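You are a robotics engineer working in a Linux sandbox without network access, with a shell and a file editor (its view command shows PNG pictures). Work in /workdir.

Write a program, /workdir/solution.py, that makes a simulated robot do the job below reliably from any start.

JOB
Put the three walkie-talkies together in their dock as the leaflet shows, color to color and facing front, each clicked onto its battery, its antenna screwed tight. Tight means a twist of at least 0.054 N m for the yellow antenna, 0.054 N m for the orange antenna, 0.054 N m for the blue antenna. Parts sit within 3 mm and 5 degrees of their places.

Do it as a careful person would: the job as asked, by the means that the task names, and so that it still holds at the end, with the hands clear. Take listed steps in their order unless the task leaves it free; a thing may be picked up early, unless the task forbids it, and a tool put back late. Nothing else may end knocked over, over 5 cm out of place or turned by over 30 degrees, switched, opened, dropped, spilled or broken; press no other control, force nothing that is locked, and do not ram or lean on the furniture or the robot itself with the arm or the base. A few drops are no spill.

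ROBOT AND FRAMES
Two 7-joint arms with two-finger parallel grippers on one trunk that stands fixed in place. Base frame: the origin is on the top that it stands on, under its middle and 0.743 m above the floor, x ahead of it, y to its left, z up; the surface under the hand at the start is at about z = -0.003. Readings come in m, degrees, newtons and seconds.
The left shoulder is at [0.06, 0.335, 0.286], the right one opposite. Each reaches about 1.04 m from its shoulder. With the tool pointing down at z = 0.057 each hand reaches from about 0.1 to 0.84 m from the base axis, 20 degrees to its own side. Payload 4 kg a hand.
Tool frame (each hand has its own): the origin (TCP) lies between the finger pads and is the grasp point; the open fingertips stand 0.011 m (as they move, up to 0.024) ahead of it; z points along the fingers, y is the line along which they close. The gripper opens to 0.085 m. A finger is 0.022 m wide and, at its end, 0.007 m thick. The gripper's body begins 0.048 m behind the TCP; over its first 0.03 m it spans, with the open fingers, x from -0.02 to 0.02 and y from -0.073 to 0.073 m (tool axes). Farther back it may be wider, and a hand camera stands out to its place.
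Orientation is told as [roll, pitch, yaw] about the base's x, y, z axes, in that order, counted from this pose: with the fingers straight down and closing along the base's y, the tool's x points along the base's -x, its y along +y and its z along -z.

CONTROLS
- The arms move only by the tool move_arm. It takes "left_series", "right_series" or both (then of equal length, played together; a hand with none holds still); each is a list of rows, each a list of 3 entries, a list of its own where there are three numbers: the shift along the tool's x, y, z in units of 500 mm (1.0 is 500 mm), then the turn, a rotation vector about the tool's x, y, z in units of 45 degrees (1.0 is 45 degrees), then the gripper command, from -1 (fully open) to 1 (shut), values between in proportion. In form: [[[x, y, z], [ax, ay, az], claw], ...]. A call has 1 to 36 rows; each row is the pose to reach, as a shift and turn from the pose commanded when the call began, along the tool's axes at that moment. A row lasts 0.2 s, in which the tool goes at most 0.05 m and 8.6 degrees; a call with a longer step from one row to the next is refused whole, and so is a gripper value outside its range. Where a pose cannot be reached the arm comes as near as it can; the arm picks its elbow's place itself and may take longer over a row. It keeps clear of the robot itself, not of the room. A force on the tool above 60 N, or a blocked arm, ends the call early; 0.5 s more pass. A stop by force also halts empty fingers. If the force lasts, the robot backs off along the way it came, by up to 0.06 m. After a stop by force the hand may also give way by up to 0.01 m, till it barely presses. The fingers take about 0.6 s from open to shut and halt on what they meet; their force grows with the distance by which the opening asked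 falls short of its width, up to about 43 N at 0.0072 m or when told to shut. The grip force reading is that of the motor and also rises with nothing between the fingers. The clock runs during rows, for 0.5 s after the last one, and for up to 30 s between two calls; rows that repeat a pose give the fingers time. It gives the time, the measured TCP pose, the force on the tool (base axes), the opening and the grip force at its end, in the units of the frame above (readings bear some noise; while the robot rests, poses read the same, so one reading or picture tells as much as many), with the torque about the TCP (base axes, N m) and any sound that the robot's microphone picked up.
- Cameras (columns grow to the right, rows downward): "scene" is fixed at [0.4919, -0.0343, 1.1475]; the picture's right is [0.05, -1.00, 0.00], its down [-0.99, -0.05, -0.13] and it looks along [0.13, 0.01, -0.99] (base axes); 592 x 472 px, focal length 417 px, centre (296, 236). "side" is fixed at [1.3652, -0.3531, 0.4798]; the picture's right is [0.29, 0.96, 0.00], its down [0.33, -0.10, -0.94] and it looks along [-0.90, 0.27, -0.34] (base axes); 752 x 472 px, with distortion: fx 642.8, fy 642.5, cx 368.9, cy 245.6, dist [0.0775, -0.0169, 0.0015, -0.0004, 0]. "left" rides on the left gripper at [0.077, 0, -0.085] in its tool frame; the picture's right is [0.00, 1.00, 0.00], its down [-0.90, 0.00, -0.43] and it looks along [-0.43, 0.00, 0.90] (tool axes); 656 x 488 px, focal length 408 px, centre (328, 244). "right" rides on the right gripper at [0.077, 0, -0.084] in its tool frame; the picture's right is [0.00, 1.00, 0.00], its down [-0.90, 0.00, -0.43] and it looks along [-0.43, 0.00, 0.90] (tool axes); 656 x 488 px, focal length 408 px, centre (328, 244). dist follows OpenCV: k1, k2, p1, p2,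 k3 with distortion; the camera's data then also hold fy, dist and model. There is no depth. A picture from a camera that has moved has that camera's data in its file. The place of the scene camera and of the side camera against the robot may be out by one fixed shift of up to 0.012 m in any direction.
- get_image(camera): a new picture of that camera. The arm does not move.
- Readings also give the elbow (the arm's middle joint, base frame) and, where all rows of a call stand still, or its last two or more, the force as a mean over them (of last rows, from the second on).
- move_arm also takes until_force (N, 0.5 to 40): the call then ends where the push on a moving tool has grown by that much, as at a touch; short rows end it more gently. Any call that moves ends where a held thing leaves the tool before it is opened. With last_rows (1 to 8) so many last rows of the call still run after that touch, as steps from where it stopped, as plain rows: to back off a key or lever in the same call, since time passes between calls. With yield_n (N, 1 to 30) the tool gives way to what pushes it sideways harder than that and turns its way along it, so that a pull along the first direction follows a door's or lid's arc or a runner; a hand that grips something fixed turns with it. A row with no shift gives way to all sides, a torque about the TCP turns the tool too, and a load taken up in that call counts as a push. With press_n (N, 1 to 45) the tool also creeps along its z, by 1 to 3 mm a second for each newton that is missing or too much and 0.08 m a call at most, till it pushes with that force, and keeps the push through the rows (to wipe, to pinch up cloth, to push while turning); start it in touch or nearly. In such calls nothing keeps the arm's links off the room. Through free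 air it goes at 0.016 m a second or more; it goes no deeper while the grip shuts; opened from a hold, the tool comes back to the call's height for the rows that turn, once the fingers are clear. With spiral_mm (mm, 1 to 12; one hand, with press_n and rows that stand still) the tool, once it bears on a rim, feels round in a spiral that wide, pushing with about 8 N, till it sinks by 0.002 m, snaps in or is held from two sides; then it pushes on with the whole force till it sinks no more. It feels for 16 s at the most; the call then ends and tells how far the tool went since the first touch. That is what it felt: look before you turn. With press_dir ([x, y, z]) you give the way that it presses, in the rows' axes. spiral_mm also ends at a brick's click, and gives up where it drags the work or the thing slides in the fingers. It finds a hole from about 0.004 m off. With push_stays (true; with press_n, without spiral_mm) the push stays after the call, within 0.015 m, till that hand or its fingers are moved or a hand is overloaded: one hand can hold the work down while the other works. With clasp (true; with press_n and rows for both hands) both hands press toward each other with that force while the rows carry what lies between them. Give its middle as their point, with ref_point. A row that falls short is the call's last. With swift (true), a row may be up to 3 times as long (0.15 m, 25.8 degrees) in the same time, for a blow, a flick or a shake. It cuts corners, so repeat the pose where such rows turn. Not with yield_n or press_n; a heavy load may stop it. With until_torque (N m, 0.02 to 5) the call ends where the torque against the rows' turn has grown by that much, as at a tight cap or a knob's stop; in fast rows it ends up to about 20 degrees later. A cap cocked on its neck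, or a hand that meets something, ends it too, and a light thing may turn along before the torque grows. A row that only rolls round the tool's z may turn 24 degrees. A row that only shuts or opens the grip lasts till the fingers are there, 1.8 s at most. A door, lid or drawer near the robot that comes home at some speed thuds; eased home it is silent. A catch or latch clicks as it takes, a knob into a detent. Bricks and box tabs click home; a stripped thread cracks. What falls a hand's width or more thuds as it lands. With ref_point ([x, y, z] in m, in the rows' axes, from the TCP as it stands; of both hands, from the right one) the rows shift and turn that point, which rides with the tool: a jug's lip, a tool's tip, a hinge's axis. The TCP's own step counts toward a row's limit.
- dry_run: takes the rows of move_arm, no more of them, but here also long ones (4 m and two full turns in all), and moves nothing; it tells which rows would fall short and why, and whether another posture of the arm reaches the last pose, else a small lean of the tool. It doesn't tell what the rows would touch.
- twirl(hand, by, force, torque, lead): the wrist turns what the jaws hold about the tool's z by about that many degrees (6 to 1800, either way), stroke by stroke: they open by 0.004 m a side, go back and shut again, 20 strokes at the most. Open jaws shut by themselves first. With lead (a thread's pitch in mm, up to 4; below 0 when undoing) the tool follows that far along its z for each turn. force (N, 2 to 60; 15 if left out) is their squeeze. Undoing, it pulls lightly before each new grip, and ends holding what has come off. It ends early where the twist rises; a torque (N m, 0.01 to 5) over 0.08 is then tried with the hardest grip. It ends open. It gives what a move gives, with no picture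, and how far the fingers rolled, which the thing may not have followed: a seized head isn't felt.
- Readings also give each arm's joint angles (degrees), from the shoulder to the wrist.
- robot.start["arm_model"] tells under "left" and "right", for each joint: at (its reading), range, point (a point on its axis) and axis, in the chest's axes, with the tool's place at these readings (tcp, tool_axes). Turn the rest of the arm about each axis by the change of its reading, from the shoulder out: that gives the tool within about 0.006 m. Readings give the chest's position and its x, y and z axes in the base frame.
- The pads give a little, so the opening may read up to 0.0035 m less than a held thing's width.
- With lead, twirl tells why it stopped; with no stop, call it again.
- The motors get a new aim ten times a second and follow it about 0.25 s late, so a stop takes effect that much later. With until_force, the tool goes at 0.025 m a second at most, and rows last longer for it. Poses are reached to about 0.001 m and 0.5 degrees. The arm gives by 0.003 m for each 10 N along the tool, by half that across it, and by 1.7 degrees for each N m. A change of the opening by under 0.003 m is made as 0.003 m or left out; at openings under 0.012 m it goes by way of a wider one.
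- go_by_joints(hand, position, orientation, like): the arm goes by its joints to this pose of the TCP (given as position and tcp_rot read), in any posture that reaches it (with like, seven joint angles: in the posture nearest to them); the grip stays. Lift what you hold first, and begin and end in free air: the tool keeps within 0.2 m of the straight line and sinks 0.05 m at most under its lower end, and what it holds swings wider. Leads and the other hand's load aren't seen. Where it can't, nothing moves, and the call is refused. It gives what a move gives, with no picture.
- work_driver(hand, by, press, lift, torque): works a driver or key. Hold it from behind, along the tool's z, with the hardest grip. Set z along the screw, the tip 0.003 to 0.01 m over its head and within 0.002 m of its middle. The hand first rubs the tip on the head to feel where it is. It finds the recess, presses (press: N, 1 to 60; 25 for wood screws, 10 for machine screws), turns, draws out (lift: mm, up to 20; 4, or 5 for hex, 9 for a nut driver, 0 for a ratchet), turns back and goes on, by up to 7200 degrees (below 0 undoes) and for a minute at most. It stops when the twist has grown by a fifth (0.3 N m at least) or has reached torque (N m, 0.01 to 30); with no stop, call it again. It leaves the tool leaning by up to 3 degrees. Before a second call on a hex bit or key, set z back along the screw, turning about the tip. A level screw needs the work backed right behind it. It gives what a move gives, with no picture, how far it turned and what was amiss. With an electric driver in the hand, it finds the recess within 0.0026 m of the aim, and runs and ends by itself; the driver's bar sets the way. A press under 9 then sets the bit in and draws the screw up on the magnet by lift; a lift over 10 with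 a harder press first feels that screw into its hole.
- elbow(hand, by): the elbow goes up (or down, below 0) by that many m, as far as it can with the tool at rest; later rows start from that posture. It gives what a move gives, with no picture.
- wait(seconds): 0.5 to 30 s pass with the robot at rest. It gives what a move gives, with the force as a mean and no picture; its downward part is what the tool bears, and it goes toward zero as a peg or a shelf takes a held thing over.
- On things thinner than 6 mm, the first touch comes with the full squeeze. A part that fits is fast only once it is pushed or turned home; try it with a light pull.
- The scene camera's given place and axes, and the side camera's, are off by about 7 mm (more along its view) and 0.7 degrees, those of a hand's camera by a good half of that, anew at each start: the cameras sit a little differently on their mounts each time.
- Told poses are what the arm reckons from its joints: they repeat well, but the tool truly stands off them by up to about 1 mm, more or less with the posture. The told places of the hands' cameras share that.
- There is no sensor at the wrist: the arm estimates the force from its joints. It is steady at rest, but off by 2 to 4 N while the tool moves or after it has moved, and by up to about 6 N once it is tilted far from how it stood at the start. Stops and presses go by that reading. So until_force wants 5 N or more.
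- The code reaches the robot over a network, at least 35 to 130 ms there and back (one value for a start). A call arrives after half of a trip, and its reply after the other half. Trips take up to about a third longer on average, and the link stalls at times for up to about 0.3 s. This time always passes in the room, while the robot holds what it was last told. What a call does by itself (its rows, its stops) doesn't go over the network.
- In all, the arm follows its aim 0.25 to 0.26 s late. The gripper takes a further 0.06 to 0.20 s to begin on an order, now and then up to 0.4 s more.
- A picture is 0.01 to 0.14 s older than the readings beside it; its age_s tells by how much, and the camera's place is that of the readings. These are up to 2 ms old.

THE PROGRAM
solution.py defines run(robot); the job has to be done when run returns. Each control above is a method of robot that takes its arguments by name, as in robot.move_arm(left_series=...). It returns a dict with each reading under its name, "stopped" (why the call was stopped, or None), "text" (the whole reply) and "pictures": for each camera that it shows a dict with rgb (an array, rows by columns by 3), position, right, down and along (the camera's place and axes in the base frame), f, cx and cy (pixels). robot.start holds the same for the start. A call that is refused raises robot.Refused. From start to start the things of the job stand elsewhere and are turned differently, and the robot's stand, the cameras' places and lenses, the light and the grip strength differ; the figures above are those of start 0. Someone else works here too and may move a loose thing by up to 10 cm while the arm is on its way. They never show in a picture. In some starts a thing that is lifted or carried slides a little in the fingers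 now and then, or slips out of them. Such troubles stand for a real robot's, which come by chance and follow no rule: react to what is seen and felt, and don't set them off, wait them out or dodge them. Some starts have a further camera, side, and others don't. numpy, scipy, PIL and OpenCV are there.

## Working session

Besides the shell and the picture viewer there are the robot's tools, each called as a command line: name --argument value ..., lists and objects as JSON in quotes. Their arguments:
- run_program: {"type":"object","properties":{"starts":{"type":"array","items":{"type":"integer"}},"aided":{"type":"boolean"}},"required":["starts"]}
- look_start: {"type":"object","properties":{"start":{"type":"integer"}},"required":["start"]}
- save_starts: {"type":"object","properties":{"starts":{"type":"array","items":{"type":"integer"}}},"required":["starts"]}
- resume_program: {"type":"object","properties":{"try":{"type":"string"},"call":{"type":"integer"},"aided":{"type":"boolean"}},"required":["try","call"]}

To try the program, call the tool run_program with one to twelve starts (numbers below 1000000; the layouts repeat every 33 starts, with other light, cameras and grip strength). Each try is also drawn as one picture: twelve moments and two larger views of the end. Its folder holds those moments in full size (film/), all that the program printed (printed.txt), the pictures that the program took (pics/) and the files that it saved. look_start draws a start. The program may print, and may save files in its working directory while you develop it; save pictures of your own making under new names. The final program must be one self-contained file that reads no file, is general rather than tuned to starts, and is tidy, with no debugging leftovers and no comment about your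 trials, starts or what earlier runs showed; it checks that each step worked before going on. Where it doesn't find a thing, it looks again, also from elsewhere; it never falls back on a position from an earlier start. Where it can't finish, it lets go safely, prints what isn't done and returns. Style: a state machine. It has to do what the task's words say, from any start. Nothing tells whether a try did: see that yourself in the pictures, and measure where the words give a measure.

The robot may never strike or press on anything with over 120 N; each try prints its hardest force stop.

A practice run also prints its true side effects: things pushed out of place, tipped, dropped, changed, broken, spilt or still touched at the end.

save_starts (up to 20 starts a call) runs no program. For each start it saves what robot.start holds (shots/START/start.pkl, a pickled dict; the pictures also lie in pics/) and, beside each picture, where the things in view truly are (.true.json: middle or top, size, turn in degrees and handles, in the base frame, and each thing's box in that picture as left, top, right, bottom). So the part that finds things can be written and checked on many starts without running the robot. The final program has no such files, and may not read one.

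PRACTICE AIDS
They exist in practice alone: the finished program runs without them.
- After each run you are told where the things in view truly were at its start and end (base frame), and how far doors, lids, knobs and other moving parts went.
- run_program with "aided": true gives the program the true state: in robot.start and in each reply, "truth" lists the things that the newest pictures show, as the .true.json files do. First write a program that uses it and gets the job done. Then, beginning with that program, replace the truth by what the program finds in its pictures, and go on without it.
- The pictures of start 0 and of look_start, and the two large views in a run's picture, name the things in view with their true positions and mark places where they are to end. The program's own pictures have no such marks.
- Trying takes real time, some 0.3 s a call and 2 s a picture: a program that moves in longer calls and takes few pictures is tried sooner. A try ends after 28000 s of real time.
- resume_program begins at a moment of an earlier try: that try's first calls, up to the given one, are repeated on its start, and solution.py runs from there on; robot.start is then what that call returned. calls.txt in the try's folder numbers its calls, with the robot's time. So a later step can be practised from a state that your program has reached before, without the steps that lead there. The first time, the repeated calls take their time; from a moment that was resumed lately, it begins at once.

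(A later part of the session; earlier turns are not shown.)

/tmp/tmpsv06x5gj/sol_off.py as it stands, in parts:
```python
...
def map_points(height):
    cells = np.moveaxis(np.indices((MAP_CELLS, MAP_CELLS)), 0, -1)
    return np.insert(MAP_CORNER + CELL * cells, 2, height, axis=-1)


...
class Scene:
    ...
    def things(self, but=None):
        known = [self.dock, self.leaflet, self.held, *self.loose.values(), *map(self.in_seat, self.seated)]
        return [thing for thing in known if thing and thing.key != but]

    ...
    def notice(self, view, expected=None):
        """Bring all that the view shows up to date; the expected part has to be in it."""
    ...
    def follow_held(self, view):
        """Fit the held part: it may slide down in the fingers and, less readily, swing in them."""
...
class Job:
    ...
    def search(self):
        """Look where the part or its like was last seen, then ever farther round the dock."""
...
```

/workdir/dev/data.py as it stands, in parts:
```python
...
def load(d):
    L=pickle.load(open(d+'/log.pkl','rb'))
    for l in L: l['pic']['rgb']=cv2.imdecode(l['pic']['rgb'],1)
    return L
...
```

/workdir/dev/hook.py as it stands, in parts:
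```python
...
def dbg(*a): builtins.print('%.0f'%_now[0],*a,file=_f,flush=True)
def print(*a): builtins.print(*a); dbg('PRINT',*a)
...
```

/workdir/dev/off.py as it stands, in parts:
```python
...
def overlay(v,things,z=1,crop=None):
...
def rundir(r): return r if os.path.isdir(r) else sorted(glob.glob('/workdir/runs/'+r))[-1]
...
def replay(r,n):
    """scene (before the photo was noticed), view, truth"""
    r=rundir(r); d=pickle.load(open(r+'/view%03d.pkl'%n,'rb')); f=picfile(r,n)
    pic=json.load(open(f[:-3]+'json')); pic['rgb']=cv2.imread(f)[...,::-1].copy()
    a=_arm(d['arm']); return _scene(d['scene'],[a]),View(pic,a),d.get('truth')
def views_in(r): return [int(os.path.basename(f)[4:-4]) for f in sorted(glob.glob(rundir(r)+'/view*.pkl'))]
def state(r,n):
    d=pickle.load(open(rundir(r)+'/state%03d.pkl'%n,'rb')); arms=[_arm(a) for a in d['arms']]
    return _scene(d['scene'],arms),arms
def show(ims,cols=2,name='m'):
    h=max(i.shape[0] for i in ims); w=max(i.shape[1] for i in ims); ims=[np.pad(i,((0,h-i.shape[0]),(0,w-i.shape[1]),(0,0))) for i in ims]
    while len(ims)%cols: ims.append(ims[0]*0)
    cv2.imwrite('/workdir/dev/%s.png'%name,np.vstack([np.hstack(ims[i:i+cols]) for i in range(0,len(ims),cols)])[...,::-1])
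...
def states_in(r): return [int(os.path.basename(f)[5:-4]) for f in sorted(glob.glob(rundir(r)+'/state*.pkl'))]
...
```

View /workdir/runs/021_start101/film.png

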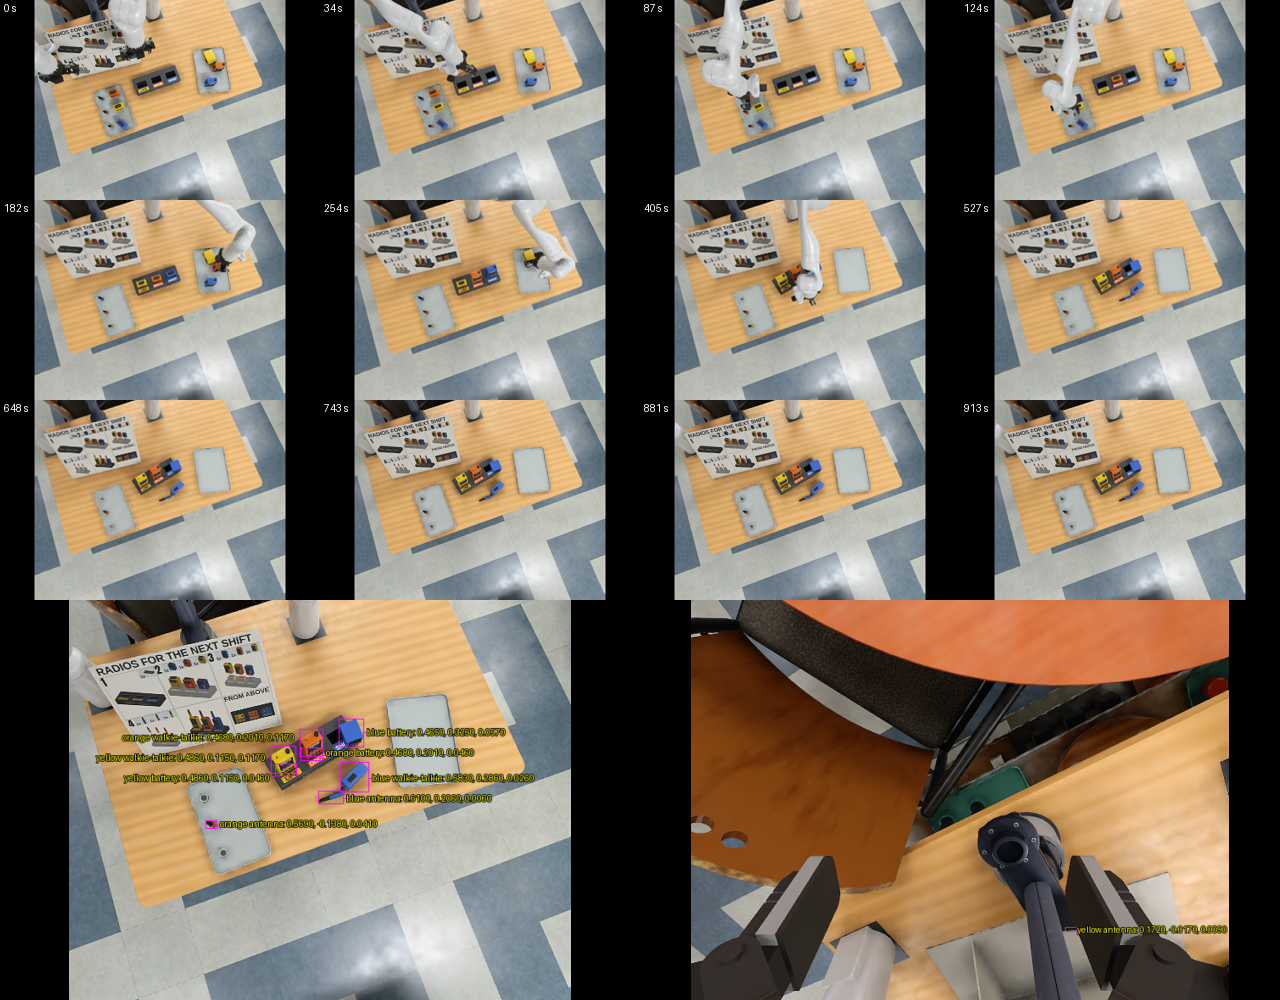

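```bash
cd /workdir && grep -n "" runs/021_start101/dbg.txt | sed -n '/PUT_AWAY antenna/,$p' | head -64 | dev/c 230; cat > /tmp/x.py <<'E'
from off import *
r='021_start101'; ims=[]
for n in (235,242,244,250):
    s,v,T=replay(r,n); s.notice(v); ims.append(overlay(v,s.things()))
show(ims)
E
dev/py /tmp/x.py
```

```text
370:399 == PUT_AWAY antenna blue
371:399 == SET_DOWN antenna blue
372:404 . 280 move_ l 23 [615. 228.8 66.8] j [ 1 49 -15 79 13 53 71] F [2.3, -2.1, 1.3] Mz 0.09 op 0.0147 48.6 HEARD pop
373:404 pic 281 0.2s dock False sh 0.08 g 0.33 err[ 23.1 -10.9 0.1] yaw -11 tilt 0/0
374:404 held g 0.42 moved [-0.2 -0.3 8.7 -3.5 2. -0. ] err[ 0.1 24.7 16.1] yaw 0 tilt 4/76 prior err[ 0.2 22.3 7.6] yaw 0 tilt 0/76
375:405 . 282 move_ l 1 [614.4 228.3 56.6] j [ 5 50 -12 78 15 54 68] F [0.2, -1.4, -0.1] Mz 0.01 op 0.0147 48.9 
376:407 . 283 move_ l 6 [615. 228.1 27.2] j [ 6 53 -12 79 16 50 67] F [1.3, -1.4, 0.8] Mz 0.11 op 0.0147 48.9 
377:407 proud -6.0
378:408 . 284 move_ l 1 [615. 228.6 27. ] j [ 5 53 -12 79 16 50 67] F [1.1, -1.5, 1.1] Mz 0.03 op 0.0253 0.0 
379:410 . 285 move_ l 5 [614.7 224.7 97.8] j [ 5 47 -13 76 15 59 68] F [0.5, -0.7, -0.3] Mz -0.18 op 0.0253 0.1 
380:410 pic 286 0.6s dock False sh 0.14 g 0.32 err[ 23.1 -10.9 0.1] yaw -11 tilt 0/0
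381:410 NEW blue antenna g 0.88 m 0 err[ 0.7 -0.9 3.4] yaw 0 tilt 90/90
382:410 == CHOOSE antenna blue
383:410 plan 2.6s yellow antenna ('0.79', 'right', (180, 0), False)
384:410 plan 2.6s orange antenna ('1.20', 'left', (90, 0), False)
385:410 plan 2.8s blue antenna ('11.70', 'left', (90, 60), (array([615. , 315. , -0.9]), 1))
386:410 == PICK antenna yellow
387:424 . 288 move_ l 25 [275.1 706. 388.9] j [-52 16 11 73 -3 91 82] F [2.5, -1.3, -0.9] Mz -0.02 op 0.0253 0.1 
388:432 . 290 move_ r 36 [ 655.1 -138.2 123.2] j [ 10 54 -17 58 15 70 -26] F [0.2, -0.1, 0.3] Mz 0.07 op 0.0245 0.0 
389:433 . 291 move_ r 1 [ 655.1 -138.1 114.4] j [ 10 54 -17 59 15 69 -26] F [1.3, 0.5, 1.1] Mz 0.22 op 0.0245 0.1 
390:433 pic 292 0.1s dock False sh 0.03 g 0.35 err[ 23.1 -10.9 0.1] yaw -11 tilt 0/0
391:433 exp yellow antenna g 0.89 m 0 err[-0.3 0.3 -1.5] yaw 0 tilt 0/0
392:434 . 293 move_ r 1 [ 653.7 -136.9 108.7] j [ 11 54 -17 60 15 68 -27] F [-0.2, 0.6, 0.7] Mz 0.09 op 0.0245 0.0 
393:438 . 294 move_ r 14 [ 653.6 -137.1 43.4] j [ 11 59 -16 63 16 60 -27] F [0.8, 1.0, 0.3] Mz -0.03 op 0.0245 0.1 
394:439 . 295 move_ r 1 [ 653.7 -137. 43.8] j [ 11 59 -16 63 16 60 -27] F [0.9, 0.9, 0.6] Mz -0.02 op 0.0147 48.4 
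395:440 . 296 move_ r 3 [ 653.9 -137. 68.4] j [ 11 57 -16 62 15 63 -26] F [0.1, 0.1, -0.4] Mz -0.04 op 0.0147 48.3 
396:440 == INSERT antenna yellow
397:446 . 298 move_ r 29 [490.3 89.5 254.2] j [ 28 49 -44 51 32 90 49] F [0.8, 0.6, 0.4] Mz 0.11 op 0.0147 48.8 
398:446 pic 299 0.2s dock False sh 0.22 g 0.40 err[ 23.1 -10.9 0.1] yaw -11 tilt 0/0
399:446 held g 0.99 moved [-0.1 -0. 1. 0. 0. 0. ] err[-0.7 -0.5 -1. ] yaw 0 tilt 0/0 prior err[-0.7 -0.5 -2.1] yaw 0 tilt 0/0
400:446 PRINT insert: the dock is not where it was
401:446 == FIND_DOCK antenna yellow
402:446 spot_dock 300 0.67 [-110. -55.]
403:446 spot_dock 301 0.72 [490. 180.]
404:450 . 303 move_ r 12 [376.9 202.7 401.4] j [ 44 39 -46 43 34 92 46] F [-0.2, -0.8, 0.2] Mz 0.01 op 0.0147 48.8 
405:450 spot_dock 304 0.69 [440. 195.]
406:450 accept False 0.48 err[-29.2 -8.2 0.1] yaw 3 tilt 0/0
407:452 . 306 move_ r 4 [329.3 200.1 401.6] j [ 44 36 -49 51 34 89 40] F [1.0, -0.2, -0.3] Mz 0.03 op 0.0147 48.8 
408:452 spot_dock 307 0.71 [440. 195.]
409:452 accept False 0.52 err[-16.3 -9.2 0.1] yaw -10 tilt 0/0
410:454 . 309 move_ r 4 [375.5 191.5 401.7] j [ 42 38 -48 47 34 90 45] F [0.0, 0.6, 0.3] Mz 0.03 op 0.0147 49.1 
411:454 spot_dock 310 0.73 [445. 195.]
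412:454 accept False 0.51 err[-15.2 -6.8 0.1] yaw -9 tilt 0/0
413:456 . 312 move_ r 4 [341.8 202.8 402.6] j [ 44 37 -48 48 34 90 42] F [-0.2, -0.5, 0.4] Mz -0.18 op 0.0147 48.9 
414:456 spot_dock 313 0.73 [430. 200.]
415:456 accept False 0.48 err[-28.9 -7.5 0.1] yaw -2 tilt 0/0
416:456 NO TRAVEL right [-198. -3.4 405.5] [599.8 127.7 14.5 0. 94. -22.3] 0.1s
417:456 NO TRAVEL right [-198.7 -105.4 405.5] [550.3 138.2 4.1 0. 91.7 -71.8] 0.0s
418:464 . 315 move_ r 33 [-109.3 -157.9 405.1] j [ -15 10 -152 97 5 93 133] F [-0.9, 0.4, 0.6] Mz 0.0 op 0.0147 48.7 
419:464 spot_dock 316 0.58 [-200. -5.]
420:464 accept True 0.67 err[-656.2 -204.5 0.1] yaw 122 tilt 0/0
421:464 == SURVEY antenna yellow
422:465 . 317 elbow r 0 [-109.1 -157.9 405.2] j [ -15 10 -152 97 5 93 133] F [-0.9, 0.5, 0.6] Mz 0.01 op 0.0147 48.8 
423:468 . 319 move_ r 9 [-203.5 -58.7 406.5] j [ -18 -11 -140 78 -7 93 96] F [0.2, -0.3, -0.4] Mz -0.07 op 0.0147 48.9 
424:470 . 322 move_ r 10 [-185. -61.1 284.7] j [ -13 -14 -132 99 -10 72 63] F [-1.1, 0.2, 1.4] Mz -0.01 op 0.0147 48.1 
425:470 pic 323 0.2s dock False sh 0.56 g 0.47 err[-656.2 -204.5 0.1] yaw 122 tilt 0/0
426:470 held g 0.99 moved [-0. 0.1 -1. -0. 0. -0. ] err[ 0.1 -0.2 -1.5] yaw 0 tilt 0/0 prior err[ 0. -0.1 -0.5] yaw 0 tilt 0/0
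427:470 PRINT survey: the dock is not where it was
428:470 == FIND_DOCK antenna yellow
429:470 spot_dock 324 0.67 [-110. -55.]
430:470 spot_dock 325 0.73 [490. 180.]
431:473 . 326 elbow r 0 [-184.8 -61.1 284.7] j [ -31 -10 -156 100 -4 71 57] F [0.1, 0.3, 1.6] Mz 0.07 op 0.0147 49.1 
432:478 . 328 move_ r 8 [-194.3 -50.7 406.4] j [ 1 -39 -73 77 -40 111 94] F [-0.8, 0.5, -0.2] Mz 0.04 op 0.0147 49.0 
433:478 dry right : (row 3: the arm would meet the robot's body; short by 0.018 m and 0.0 degrees; alt)
```

View /workdir/dev/m.png

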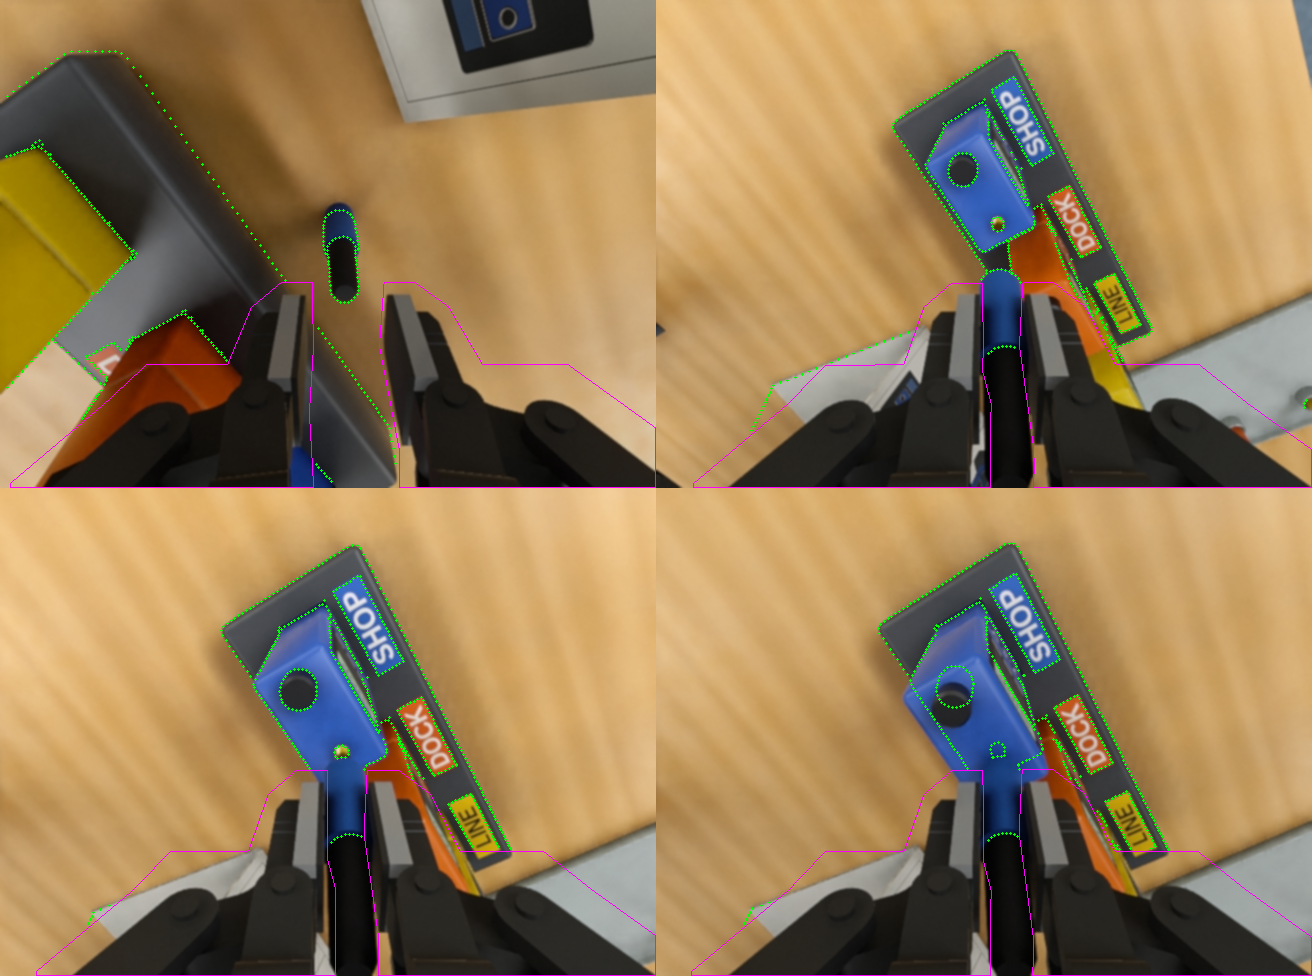

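```bash
cd /workdir
grep -n "" runs/021_start108/dbg.txt | grep -B16 -A28 "dock is not where" | dev/c 200; cat > /tmp/x.py <<'E'
from off import *
r='021_start15'
for n in views_in(r):
    T=pickle.load(open(rundir(r)+'/view%03d.pkl'%n,'rb'))['truth']; t=T.get('walkie-talkie leaflet'); print(n,t and t['centre'],end='; ')
    if n>30: break
E
dev/py /tmp/x.py; head -24 runs/021_start15/dbg.txt | dev/c 150
```

```text
199:251 plan 1.2s blue radio ('8.29', 'right', (90, 90), (array([299.5, 94.5, 9.6]), 0))
200:251 == PICK radio orange
201:262 . 162 move_ r 36 [ 277.7 -705. 388.1] j [-37 18 33 73 -10 92 -8] F [-0.3, 1.7, 0.5] Mz 0.17 op 0.0651 0.2 
202:264 . 163 elbow l 0 [278.5 708.8 385.6] j [-34 18 38 73 -11 92 -74] F [1.2, -0.7, 1.8] Mz 0.01 op 0.0851 0.1 
203:272 . 165 move_ l 36 [430.2 378.8 210.3] j [-30 32 -7 93 -20 81 53] F [0.6, 0.0, 1.4] Mz -0.23 op 0.0631 0.0 
204:278 . 166 move_ l 30 [489.4 87.2 55.1] j [ -3 83 -41 46 -2 101 129] F [2.0, -1.5, 0.5] Mz -0.29 op 0.0631 0.1 
205:278 pic 167 0.2s dock True sh 0.75 g 0.74 err[0.8 1.4 1.6] yaw 0 tilt 0/0
206:278 exp orange radio g 0.96 m 663 err[0.9 0.9 1. ] yaw -0 tilt 90/90
207:279 . 168 move_ l 1 [486.9 89. 54.2] j [ -4 82 -41 47 -2 100 129] F [3.6, -0.6, 1.1] Mz -0.47 op 0.0631 0.2 
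208:283 . 169 move_ l 14 [436.6 59.2 19.4] j [ -4 82 -42 60 -2 87 129] F [3.7, 0.1, 1.2] Mz -0.25 op 0.0631 0.0 
209:284 . 170 move_ l 1 [436.9 59.2 19.6] j [ -4 82 -42 60 -2 87 129] F [3.8, 0.0, 2.1] Mz -0.25 op 0.0539 43.6 
210:286 . 171 move_ l 4 [436.5 59.2 43.3] j [ -4 79 -42 62 -2 88 128] F [2.7, -1.4, -2.7] Mz -0.42 op 0.0539 43.4 
211:286 == INSERT radio orange
212:291 . 173 move_ l 23 [321. -59.3 201.4] j [ 64 37 -16 84 35 80 46] F [0.0, 0.6, -1.0] Mz -0.01 op 0.0539 43.0 
213:291 pic 174 0.2s dock False sh 0.23 g 0.50 err[0.8 1.4 1.6] yaw 0 tilt 0/0
214:291 held g 0.92 moved [ 0.2 -0.1 -0.1 0. -0.2 -0. ] err[-0.3 0. 1.6] yaw 0 tilt 0/0 prior err[-0.3 -0. 1.7] yaw 0 tilt 0/0
215:291 PRINT insert: the dock is not where it was
216:291 == FIND_DOCK radio orange
217:291 spot_dock 175 0.88 [305. -70.]
218:291 spot_dock 176 0.58 [ 635. -620.]
219:295 . 178 move_ l 13 [ 258.4 -126.8 388.5] j [ 53 29 -27 56 13 98 60] F [0.7, 0.2, 1.4] Mz -0.03 op 0.0 34.4 STOP stopped in (left hand): the held thing left the tool; the comma HEARD thud, thud
220:295 PRINT find_dock: the orange radio slipped out of the grasp
221:295 == RECOVER radio orange
222:295 == CHOOSE radio orange
223:295 == SEARCH radio orange
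224:298 . 180 move_ l 14 [ 282.3 -161.4 247.5] j [ 62 34 -7 70 4 76 -24] F [1.6, -1.0, 2.7] Mz -0.06 op 0.0847 0.0 
225:298 pic 181 0.0s dock False sh 0.59 g 0.78 err[0.8 1.4 1.6] yaw 0 tilt 0/0
226:298 is_seated radio orange False sh 0.86 g 0.15 err[-170.2 174.4 99.6] yaw 39 tilt 0/90
227:302 . 183 move_ l 15 [ 224.1 -162.1 248.3] j [ 55 34 -29 75 17 75 51] F [2.8, -0.7, 1.4] Mz -0.11 op 0.0847 0.1 
228:302 pic 184 0.5s dock False sh 0.67 g 0.83 err[0.8 1.4 1.6] yaw 0 tilt 0/0
229:302 NEW orange radio g 0.83 m 249 err[1.7 0.4 1. ] yaw -0 tilt 90/90
230:302 == CHOOSE radio orange
231:302 plan 1.1s orange radio ('5.97', 'left', (270, 60), (array([500. , -55. , -6.4]), 1))
232:302 plan 1.1s blue radio ('8.77', 'right', (90, 90), (array([299.5, 94.5, 9.6]), 0))
233:302 == PICK radio orange
234:309 . 186 move_ l 15 [ 445.9 -231.4 92.1] j [ 61 57 -15 64 49 61 80] F [-0.2, -0.4, 1.9] Mz -0.05 op 0.0627 0.0 
235:309 pic 187 0.4s dock False sh 0.00 g 0.61 err[0.8 1.4 1.6] yaw 0 tilt 0/0
236:309 exp orange radio g 0.87 m 491 err[0.5 0.3 1.7] yaw -0 tilt 90/90
237:310 . 188 move_ l 1 [ 446.8 -230.8 86.4] j [ 61 58 -15 65 50 60 80] F [0.5, -1.7, 3.7] Mz -0.03 op 0.0627 0.0 
238:313 . 189 move_ l 13 [ 479.4 -229. 31.7] j [ 59 63 -14 62 51 55 80] F [-0.7, -1.5, 2.7] Mz 0.05 op 0.0627 0.1 
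239:315 . 190 move_ l 1 [ 479.6 -229.3 32.7] j [ 59 64 -14 62 51 56 81] F [0.2, -1.1, 4.8] Mz 0.06 op 0.0539 43.8 
240:316 . 191 move_ l 3 [ 479.5 -228.6 55.7] j [ 59 62 -15 62 50 58 83] F [0.6, -0.4, -0.4] Mz -0.17 op 0.0539 43.3 
241:316 == SET_DOWN radio orange
242:322 . 193 move_ l 24 [509.9 -38.7 84.8] j [-10 78 -53 70 -7 61 108] F [2.4, -1.3, 1.1] Mz -0.35 op 0.0539 43.3 
243:322 pic 194 0.2s dock False sh 0.30 g 0.85 err[0.8 1.4 1.6] yaw 0 tilt 0/0
9 [0.669, -0.576, 0.129]; 12 [0.669, -0.576, 0.129]; 15 [0.669, -0.576, 0.129]; 18 [0.669, -0.576, 0.129]; 21 [0.669, -0.576, 0.129]; 24 [0.669, -0.576, 0.129]; 27 [0.669, -0.576, 0.129]; 32 [0.669, -0.576, 0.129]; 0 == CLEAR_VIEW
7 . 2 move_ l 32 [277.2 707.2 385.8] j [-42 17 28 73 -8 92 94] F [0.5, -0.2, -1.1] Mz -0.06 op 0.0852 0.0 
11 . 4 move_ r 16 [ 275.7 -707. 385.6] j [-29 19 46 74 -14 93 -72] F [-0.4, -0.4, 1.1] Mz -0.04 op 0.0852 0.1 
11 == FIND_DOCK
11 spot_dock 5 0.69 [ 935. -290.]
11 spot_dock 6 0.56 [1070. 615.]
18 . 8 move_ r 31 [ 751.3 -346.9 369.5] j [ 5 49 35 23 -31 96 -142] F [-0.9, -0.8, -0.9] Mz 0.08 op 0.0852 0.1 
18 spot_dock 9 0.86 [ 940. -290.]
18 accept True 0.85 err[ 2.4 -6.1 -3.4] yaw 1 tilt 0/0
18 == FIND_LEAFLET
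21 . 11 move_ r 11 [ 625.4 -523.6 376.1] j [ -1 32 40 58 -26 83 -116] F [-1.2, -0.6, -0.1] Mz -0.04 op 0.0852 0.1 
23 . 14 move_ r 6 [ 621.7 -584.7 378.1] j [ -8 35 40 52 -27 85 -112] F [-0.4, -0.3, -0.9] Mz -0.06 op 0.0852 0.0 
23 leaflet 139 None inf
28 . 17 move_ r 23 [ 695.9 -105. 370.7] j [ 28 44 32 33 -26 91 -146] F [-0.9, -0.2, -0.1] Mz 0.05 op 0.0852 0.0 
30 . 20 move_ r 6 [ 686.8 -168.5 372. ] j [ 26 39 32 44 -24 87 -139] F [-0.4, -1.5, -0.7] Mz -0.12 op 0.0852 0.0 
30 leaflet 228 None inf
35 . 23 move_ r 17 [ 541.6 -526.3 409.1] j [ -5 33 40 48 -21 105 -115] F [-1.1, -1.5, 0.3] Mz -0.13 op 0.0852 0.1 
36 . 26 move_ r 4 [ 524.3 -571.3 409. ] j [ -10 34 43 46 -23 106 -124] F [-0.3, -0.9, -0.3] Mz -0.04 op 0.0852 0.0 
36 leaflet 297 None inf
44 . 29 move_ r 36 [ 543.5 -296.1 394.7] j [10 18 8 69 -2 86 -7] F [0.3, 0.2, 0.0] Mz 0.0 op 0.0852 0.0 
52 . 30 move_ r 36 [499.2 -14.3 378.3] j [ 21 23 -25 69 14 76 111] F [0.2, -0.3, -0.1] Mz -0.12 op 0.0852 0.2 
53 . 31 move_ r 3 [495.1 -0.1 376.9] j [ 22 24 -27 68 15 76 118] F [0.0, -0.9, -0.8] Mz -0.05 op 0.0852 0.1 
55 . 34 move_ r 5 [493.9 -38.6 380.2] j [ 19 20 -24 73 13 75 107] F [-1.1, -0.8, -1.1] Mz -0.03 op 0.0852 0.1 
55 leaflet 342 None inf
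```

View /workdir/runs/021_start15/film.png

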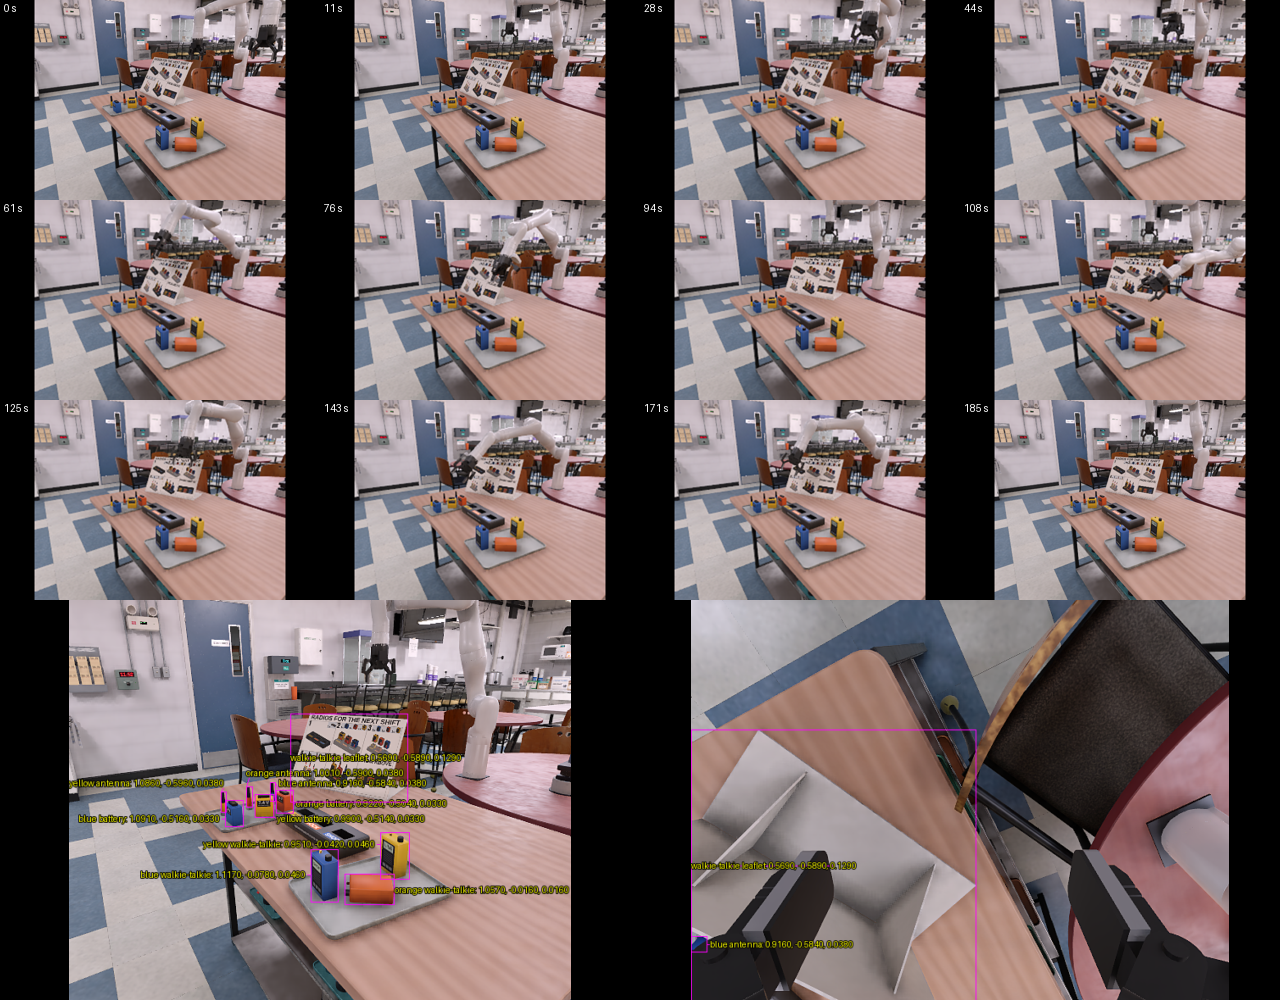

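```bash
cd /workdir && cat > /tmp/x.py <<'E'
from off import *
r='021_start15'
for n in views_in(r):
    T=pickle.load(open(rundir(r)+'/view%03d.pkl'%n,'rb'))['truth']; t=T.get('walkie-talkie leaflet'); print(n,t and (t['centre'][:2],t['yaw']),end='; ')
    if n>70: break
ims=[]
s,v,T=replay('021_start108',174); s.follow_held(v); ims.append(overlay(v,s.things()))
ims.append(np.uint8(np.dstack([v.paint['grey'],v.paint['dark'],v.paint['orange']])*255))
r='021_start29'; n=views_in(r)[-1]
s,v,T=replay(r,n); ims.append(overlay(v,s.things()))
r='021_start22'; n=views_in(r)[-3]
s,v,T=replay(r,n); ims.append(overlay(v,s.things()))
show(ims)
E
dev/py /tmp/x.py; sed -n 25,42p runs/021_start15/dbg.txt | dev/c 150; tail -32 runs/021_start29/dbg.txt | grep seated | dev/c 120
```

```text
9 ([0.669, -0.576], 87.0); 12 ([0.669, -0.576], 87.0); 15 ([0.669, -0.576], 87.0); 18 ([0.669, -0.576], 87.0); 21 ([0.669, -0.576], 87.0); 24 ([0.669, -0.576], 87.0); 27 ([0.669, -0.576], 87.0); 32 ([0.669, -0.576], 87.0); 35 ([0.669, -0.576], 87.0); 38 ([0.669, -0.576], 87.0); 41 ([0.669, -0.576], 87.0); 44 ([0.669, -0.576], 87.0); 47 ([0.669, -0.576], 87.0); 50 ([0.669, -0.576], 87.0); 53 ([0.669, -0.576], 87.0); 56 ([0.669, -0.576], 87.0); 59 ([0.669, -0.576], 87.0); 62 ([0.669, -0.576], 87.0); 68 ([0.569, -0.589], 107.0); 74 ([0.569, -0.589], 107.0); 61 . 37 move_ r 26 [ 864. -439.8 309.9] j [-11 57 -18 24 18 71 154] F [-0.4, -0.6, -0.9] Mz 0.12 op 0.0852 0.1 
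65 . 40 move_ r 14 [ 884. -429.5 300. ] j [-5 46 0 55 12 34 72] F [-0.9, 0.1, 0.5] Mz 0.19 op 0.0852 0.1 
65 leaflet 363 None inf
71 . 43 move_ r 21 [886.4 0.8 297.8] j [22 59 -6 28 15 49 76] F [0.5, -0.9, -0.8] Mz 0.06 op 0.0852 0.1 
72 . 46 move_ r 5 [879.2 -54.6 296. ] j [19 53 -6 43 16 40 77] F [-0.1, -2.2, 1.6] Mz 0.2 op 0.0852 0.4 
72 leaflet 470 None inf
72 == CALIBRATE
76 . 49 move_ r 11 [ 854.2 -271.8 181.3] j [ 1 54 -9 51 11 46 95] F [-0.5, -1.4, 0.3] Mz 0.11 op 0.0852 0.1 
80 . 52 move_ r 16 [ 893.3 -322.6 127.8] j [ -8 66 -4 38 -21 50 21] F [0.6, -1.7, -0.7] Mz -0.02 op 0.0852 0.0 
82 . 55 move_ r 7 [ 866.2 -292. 171.9] j [ 7 52 10 62 -13 30 6] F [0.0, -1.1, -0.3] Mz 0.03 op 0.0852 0.0 
85 . 58 move_ r 5 [ 893.2 -264.8 129.1] j [ 18 68 27 33 -6 54 -15] F [-0.8, -0.2, -0.8] Mz -0.02 op 0.0852 0.1 
88 . 61 move_ r 14 [ 902.4 -283.2 116.3] j [ 10 66 26 40 -30 48 -81] F [-0.8, -1.2, -0.3] Mz 0.05 op 0.0852 0.1 
88 calib right 5 [ 2.9 3.9 -0.4 0. 0.2 0.3] [0.81, 0.96, 0.92, 0.96, 0.88] err[ 0.3 -0.3 0.7] yaw 0 tilt 0/0
94 . 64 move_ r 23 [ 277.9 -707.9 388.9] j [-28 20 50 72 -15 94 -71] F [-0.4, -0.8, 0.1] Mz -0.09 op 0.0852 0.1 
102 . 66 move_ l 36 [626.6 340.3 246.4] j [ 9 38 20 64 -12 79 9] F [2.0, 0.2, -1.1] Mz 0.1 op 0.0852 0.1 
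108 . 67 move_ l 31 [ 825.8 -235.5 123.2] j [ 55 80 47 34 -10 21 -82] F [2.4, 1.3, -1.4] Mz -0.04 op 0.0852 0.1 
108 calib left 1 [0. 0. 0. 0. 0. 0.] [0.73] err[ 0.3 -0.3 0.7] yaw 0 tilt 0/0
108 == SURVEY
730 is_seated antenna orange True sh 1.04 g 0.90 err[ 0.5 -0.1 -0.7] yaw 0 tilt 0/0
730 is_seated battery yellow None sh 0.14 g 0.43 err[ 0.1 0.1 -0.7] yaw 1 tilt 0/0
730 is_seated radio yellow True sh 0.88 g 0.87 err[ 0.5 -0. -0.7] yaw 1 tilt 0/0
730 is_seated antenna blue True sh 1.02 g 0.88 err[-0.3 0.2 -0.7] yaw 0 tilt 0/0
730 is_seated battery orange None sh 0.13 g 0.41 err[-0.7 0.5 -0.7] yaw 1 tilt 0/0
730 is_seated battery blue False sh 0.23 g 0.46 err[-0.5 0.2 -0.7] yaw 1 tilt 0/0
732 is_seated battery blue None sh 0.19 g 0.53 err[ 0.8 1.6 -0.7] yaw 1 tilt 0/0
734 is_seated radio orange True sh 0.86 g 0.87 err[ 0.4 0.2 -0.7] yaw 1 tilt 0/0
734 is_seated radio blue True sh 0.81 g 0.77 err[ 0.6 0.5 -0.7] yaw 0 tilt 0/0
734 is_seated antenna yellow True sh 1.02 g 0.91 err[ 0.7 -0.2 -0.7] yaw 0 tilt 0/0
734 is_seated antenna orange True sh 1.04 g 0.90 err[ 1. -0.1 -0.7] yaw 0 tilt 0/0
734 is_seated battery yellow None sh 0.14 g 0.46 err[ 0.6 0.1 -0.7] yaw 1 tilt 0/0
734 is_seated radio yellow True sh 0.88 g 0.91 err[ 0.9 -0. -0.7] yaw 1 tilt 0/0
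734 is_seated antenna blue True sh 1.02 g 0.88 err[ 0.2 0.2 -0.7] yaw 0 tilt 0/0
734 is_seated battery orange None sh 0.12 g 0.42 err[-0.2 0.4 -0.7] yaw 1 tilt 0/0
734 is_seated battery blue False sh 0.22 g 0.50 err[ 0.1 0.2 -0.7] yaw 1 tilt 0/0
```

View /workdir/dev/m.png

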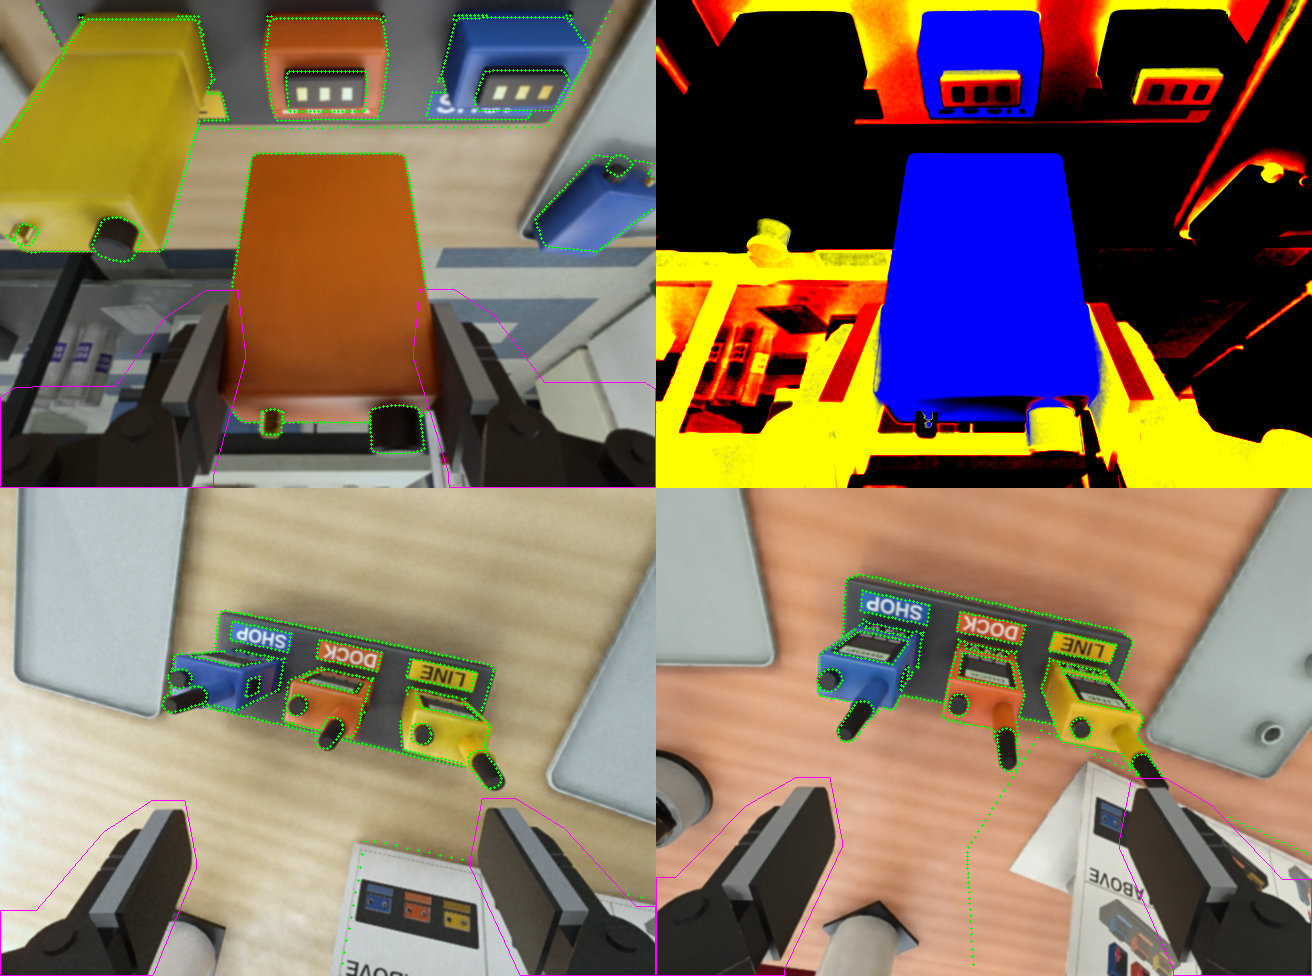

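```bash
cd /workdir
cat > /tmp/x.py <<'E'
from off import *
import re
for r in sorted(glob.glob('/workdir/runs/01[6-9]_*')+glob.glob('/workdir/runs/02*')):
    if not os.path.exists(r+'/dbg.txt'): continue
    picks={}; call=0
    for l in open(r+'/dbg.txt'):
        m=re.search(r' \. (\d+) ',l)
        if m: call=int(m[1])
        m=re.search(r'== PICK (\w+) (\w+)',l)
        if m: picks.setdefault(f"{m[2]} {'walkie-talkie' if m[1]=='radio' else m[1]}",call)
    last={}
    for n in views_in(r):
        T=pickle.load(open(r+'/view%03d.pkl'%n,'rb')).get('truth') or {}
        for k,t in T.items():
            if k in last and np.linalg.norm(np.subtract(t['centre'],last[k][1]['centre']))>0.006 and last[k][0]<=picks.get(k,9999): print(r[-12:],k,last[k][0],n,last[k][1]['centre'],t['centre'],last[k][1]['yaw'],t['yaw'])
            last[k]=(n,t)
    # bare share at parts
    for k in states_in(r):
        s,arms=state(r,k)
        if len(s.loose)==9: break
    s2,_=state(r,states_in(r)[-1]); P=map_points(0)
    b=[s2.bare[np.linalg.norm((P-p.middle)[...,:2],axis=-1)<0.03].mean() for p in s.loose.values()]
    if b and max(b)>0.1: print(r[-12:],'bare',np.array(b))
E
dev/py /tmp/x.py; grep -h "accept" runs/0[12]*/dbg.txt | awk '{print $3,$4}' | sort | uniq -c | tr '\n' ';'
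```

```text
s/016_start0 bare [0.11 0.06 0.   0.21 0.19 0.18 0.13 0.05 0.05]
s/016_start1 pump spring 101 106 [0.585, -0.235, -0.366] [0.367, 0.012, -0.366] 131.0 131.0
s/016_start1 pump spring 110 117 [0.367, 0.012, -0.366] [0.585, -0.235, -0.366] 131.0 131.0
s/016_start1 pump spring 119 124 [0.585, -0.235, -0.366] [0.367, 0.012, -0.366] 131.0 131.0
s/016_start1 pump spring 242 250 [0.367, 0.012, -0.366] [0.585, -0.235, -0.366] 131.0 131.0
s/016_start1 bare [0.32 0.01 0.   0.52 0.26 0.2  0.18 0.02 0.14]
      2 False 0.26;      1 False 0.30;      1 False 0.32;      1 False 0.33;      1 False 0.35;      3 False 0.37;      1 False 0.38;      3 False 0.39;      1 False 0.41;      1 False 0.42;      3 False 0.43;      2 False 0.46;      4 False 0.48;      2 False 0.49;      1 False 0.50;      3 False 0.51;      3 False 0.52;      1 False 0.53;      3 False 0.54;      2 False 0.56;      1 False 0.58;      2 False 0.63;      1 False 0.65;      1 True 0.63;      1 True 0.66;      1 True 0.67;      1 True 0.85;      1 True 0.87;      1 True 0.88;      4 True 0.89;      9 True 0.90;      7 True 0.91;      7 True 0.92;     10 True 0.93;      4 True 0.94;      4 True 0.95;Traceback (most recent call last):
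  File "/tmp/x.py", line 21, in <module>
    s2,_=state(r,states_in(r)[-1]); P=map_points(0)
                 ~~~~~~~~~~~~^^^^
IndexError: list index out of range
```

```bash
cd /workdir && sed -i "s/01\[6-9\]_/01[7-9]_/; s/if k in last and/if 'pump' not in k and k in last and/; s/    # bare share at parts/    if not states_in(r): continue/" /tmp/x.py && dev/py /tmp/x.py
```

```text
s/019_start0 bare [0.12 0.07 0.   0.46 0.32 0.34 0.14 0.16 0.1 ]
/019_start10 bare [0.32 0.17 0.03 0.3  0.11 0.19 0.46 0.19 0.03]
/019_start11 blue battery 83 95 [0.606, -0.086, 0.033] [0.605, -0.078, 0.033] 89.0 88.0
/019_start11 yellow antenna 83 95 [0.605, -0.166, 0.038] [0.602, -0.157, 0.038] 89.0 88.0
/019_start11 orange antenna 83 95 [0.52, -0.164, 0.038] [0.517, -0.154, 0.038] 89.0 88.0
/019_start11 blue antenna 83 95 [0.435, -0.162, 0.038] [0.432, -0.152, 0.038] 89.0 88.0
/019_start11 battery tray 83 95 [0.521, -0.119, 0.004] [0.519, -0.109, 0.004] 89.0 88.0
/019_start11 bare [0.25 0.62 0.24 0.   0.28 0.22 0.3  0.08 0.11]
/019_start14 bare [0.13 0.01 0.   0.21 0.17 0.22 0.09 0.09 0.01]
/019_start17 bare [0.1  0.32 0.01 0.16 0.14 0.15 0.25 0.06 0.03]
/019_start18 bare [0.35 0.21 0.01 0.18 0.12 0.32 0.21 0.06 0.03]
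/019_start19 bare [0.43 0.19 0.04 0.15 0.01 0.26 0.16 0.23 0.02]
/019_start20 bare [0.28 0.05 0.   0.13 0.17 0.41 0.15 0.04 0.02]
/019_start21 bare [0.1  0.   0.01 0.2  0.05 0.18 0.02 0.01 0.  ]
s/019_start3 bare [0.37 0.11 0.   0.47 0.28 0.15 0.15 0.21 0.1 ]
s/019_start4 bare [0.34 0.   0.   0.28 0.14 0.38 0.04 0.05 0.2 ]
s/019_start8 bare [0.71 0.05 0.5  0.26 0.29 0.   0.5  0.17 0.2 ]
/020_start13 bare [0.21 0.02 0.   0.23 0.11 0.01 0.23 0.08 0.08]
/020_start16 bare [0.28 0.02 0.   0.21 0.15 0.22 0.03 0.12 0.37]
/020_start17 bare [0.05 0.13 0.   0.15 0.15 0.12 0.23 0.04 0.04]
/020_start19 bare [0.51 0.33 0.05 0.13 0.   0.26 0.12 0.28 0.09]
/020_start21 bare [0.23 0.   0.01 0.21 0.07 0.27 0.08 0.02 0.03]
/020_start22 bare [0.24 0.3  0.   0.18 0.16 0.45 0.27 0.05 0.15]
/020_start23 walkie-talkie leaflet 424 426 [0.325, -0.463, 0.127] [0.326, -0.455, 0.127] 139.0 136.0
/020_start23 bare [0.29 0.22 0.   0.36 0.35 0.22 0.19 0.16 0.1 ]
/020_start26 bare [0.33 0.03 0.   0.19 0.16 0.39 0.17 0.02 0.04]
/020_start27 bare [0.3  0.68 0.09 0.   0.27 0.12 0.13 0.17 0.12]
/020_start28 bare [0.35 0.01 0.01 0.45 0.52 0.24 0.23 0.03 0.33]
/020_start32 bare [0.26 0.08 0.19 0.37 0.03 0.09 0.02 0.08 0.02]
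s/020_start6 bare [0.46 0.1  0.   0.2  0.74 0.1  0.04 0.27 0.81]
021_start100 bare [0.43 0.   0.   0.62 0.4  0.18 0.12 0.04 0.15]
021_start101 yellow walkie-talkie 163 1663 [0.475, 0.546, 0.019] [0.486, 0.115, 0.117] 91.0 101.0
021_start101 yellow antenna 163 1663 [0.654, -0.137, 0.041] [0.172, -0.017, 0.009] 91.0 -28.0
021_start101 blue antenna 163 1663 [0.484, -0.139, 0.041] [0.61, 0.206, 0.006] 91.0 0.0
021_start101 walkie-talkie dock 163 1663 [0.493, 0.195, 0.02] [0.468, 0.202, 0.02] 89.0 101.0
021_start101 walkie-talkie dock 1737 174 [0.468, 0.202, 0.02] [0.493, 0.195, 0.02] 101.0 89.0
021_start101 yellow antenna 174 1755 [0.654, -0.137, 0.041] [0.172, -0.017, 0.009] 91.0 -28.0
021_start101 blue antenna 174 1755 [0.484, -0.139, 0.041] [0.61, 0.206, 0.006] 91.0 0.0
021_start101 walkie-talkie dock 174 1755 [0.493, 0.195, 0.02] [0.468, 0.202, 0.02] 89.0 101.0
021_start101 walkie-talkie dock 1755 177 [0.468, 0.202, 0.02] [0.493, 0.195, 0.02] 101.0 89.0
021_start101 walkie-talkie dock 274 281 [0.492, 0.195, 0.02] [0.468, 0.202, 0.02] 89.0 101.0
021_start101 bare [0.38 0.08 0.33 0.   0.25 0.15 0.15 0.02 0.23]
021_start102 bare [0.28 0.01 0.   0.28 0.41 0.14 0.12 0.05 0.06]
021_start104 bare [0.34 0.24 0.   0.54 0.17 0.06 0.04 0.09 0.3 ]
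021_start106 bare [0.34 0.1  0.   0.33 0.15 0.35 0.12 0.04 0.13]
021_start108 blue walkie-talkie 147 155 [0.275, 0.21, 0.012] [0.281, 0.215, 0.012] -55.0 -57.0
021_start108 bare [0.37 0.03 0.   0.24 0.17 0.27 0.32 0.07 0.04]
021_start110 bare [0.4  0.24 0.38 0.17 0.01 0.27 0.3  0.04 0.09]
/021_start15 walkie-talkie leaflet 62 68 [0.669, -0.576, 0.129] [0.569, -0.589, 0.129] 87.0 107.0
/021_start15 bare [0.09 0.08 0.   0.11 0.06 0.09 0.06 0.16]
/021_start22 bare [0.26 0.35 0.01 0.17 0.08 0.51 0.23 0.12 0.05]
/021_start23 bare [0.27 0.24 0.   0.38 0.25 0.16 0.16 0.15 0.11]
/021_start29 bare [0.01 0.3  0.03 0.   0.57 0.29 0.36 0.36 0.04]
/021_start30 bare [0.44 0.04 0.12 0.22 0.04 0.   0.28 0.23 0.16]
```

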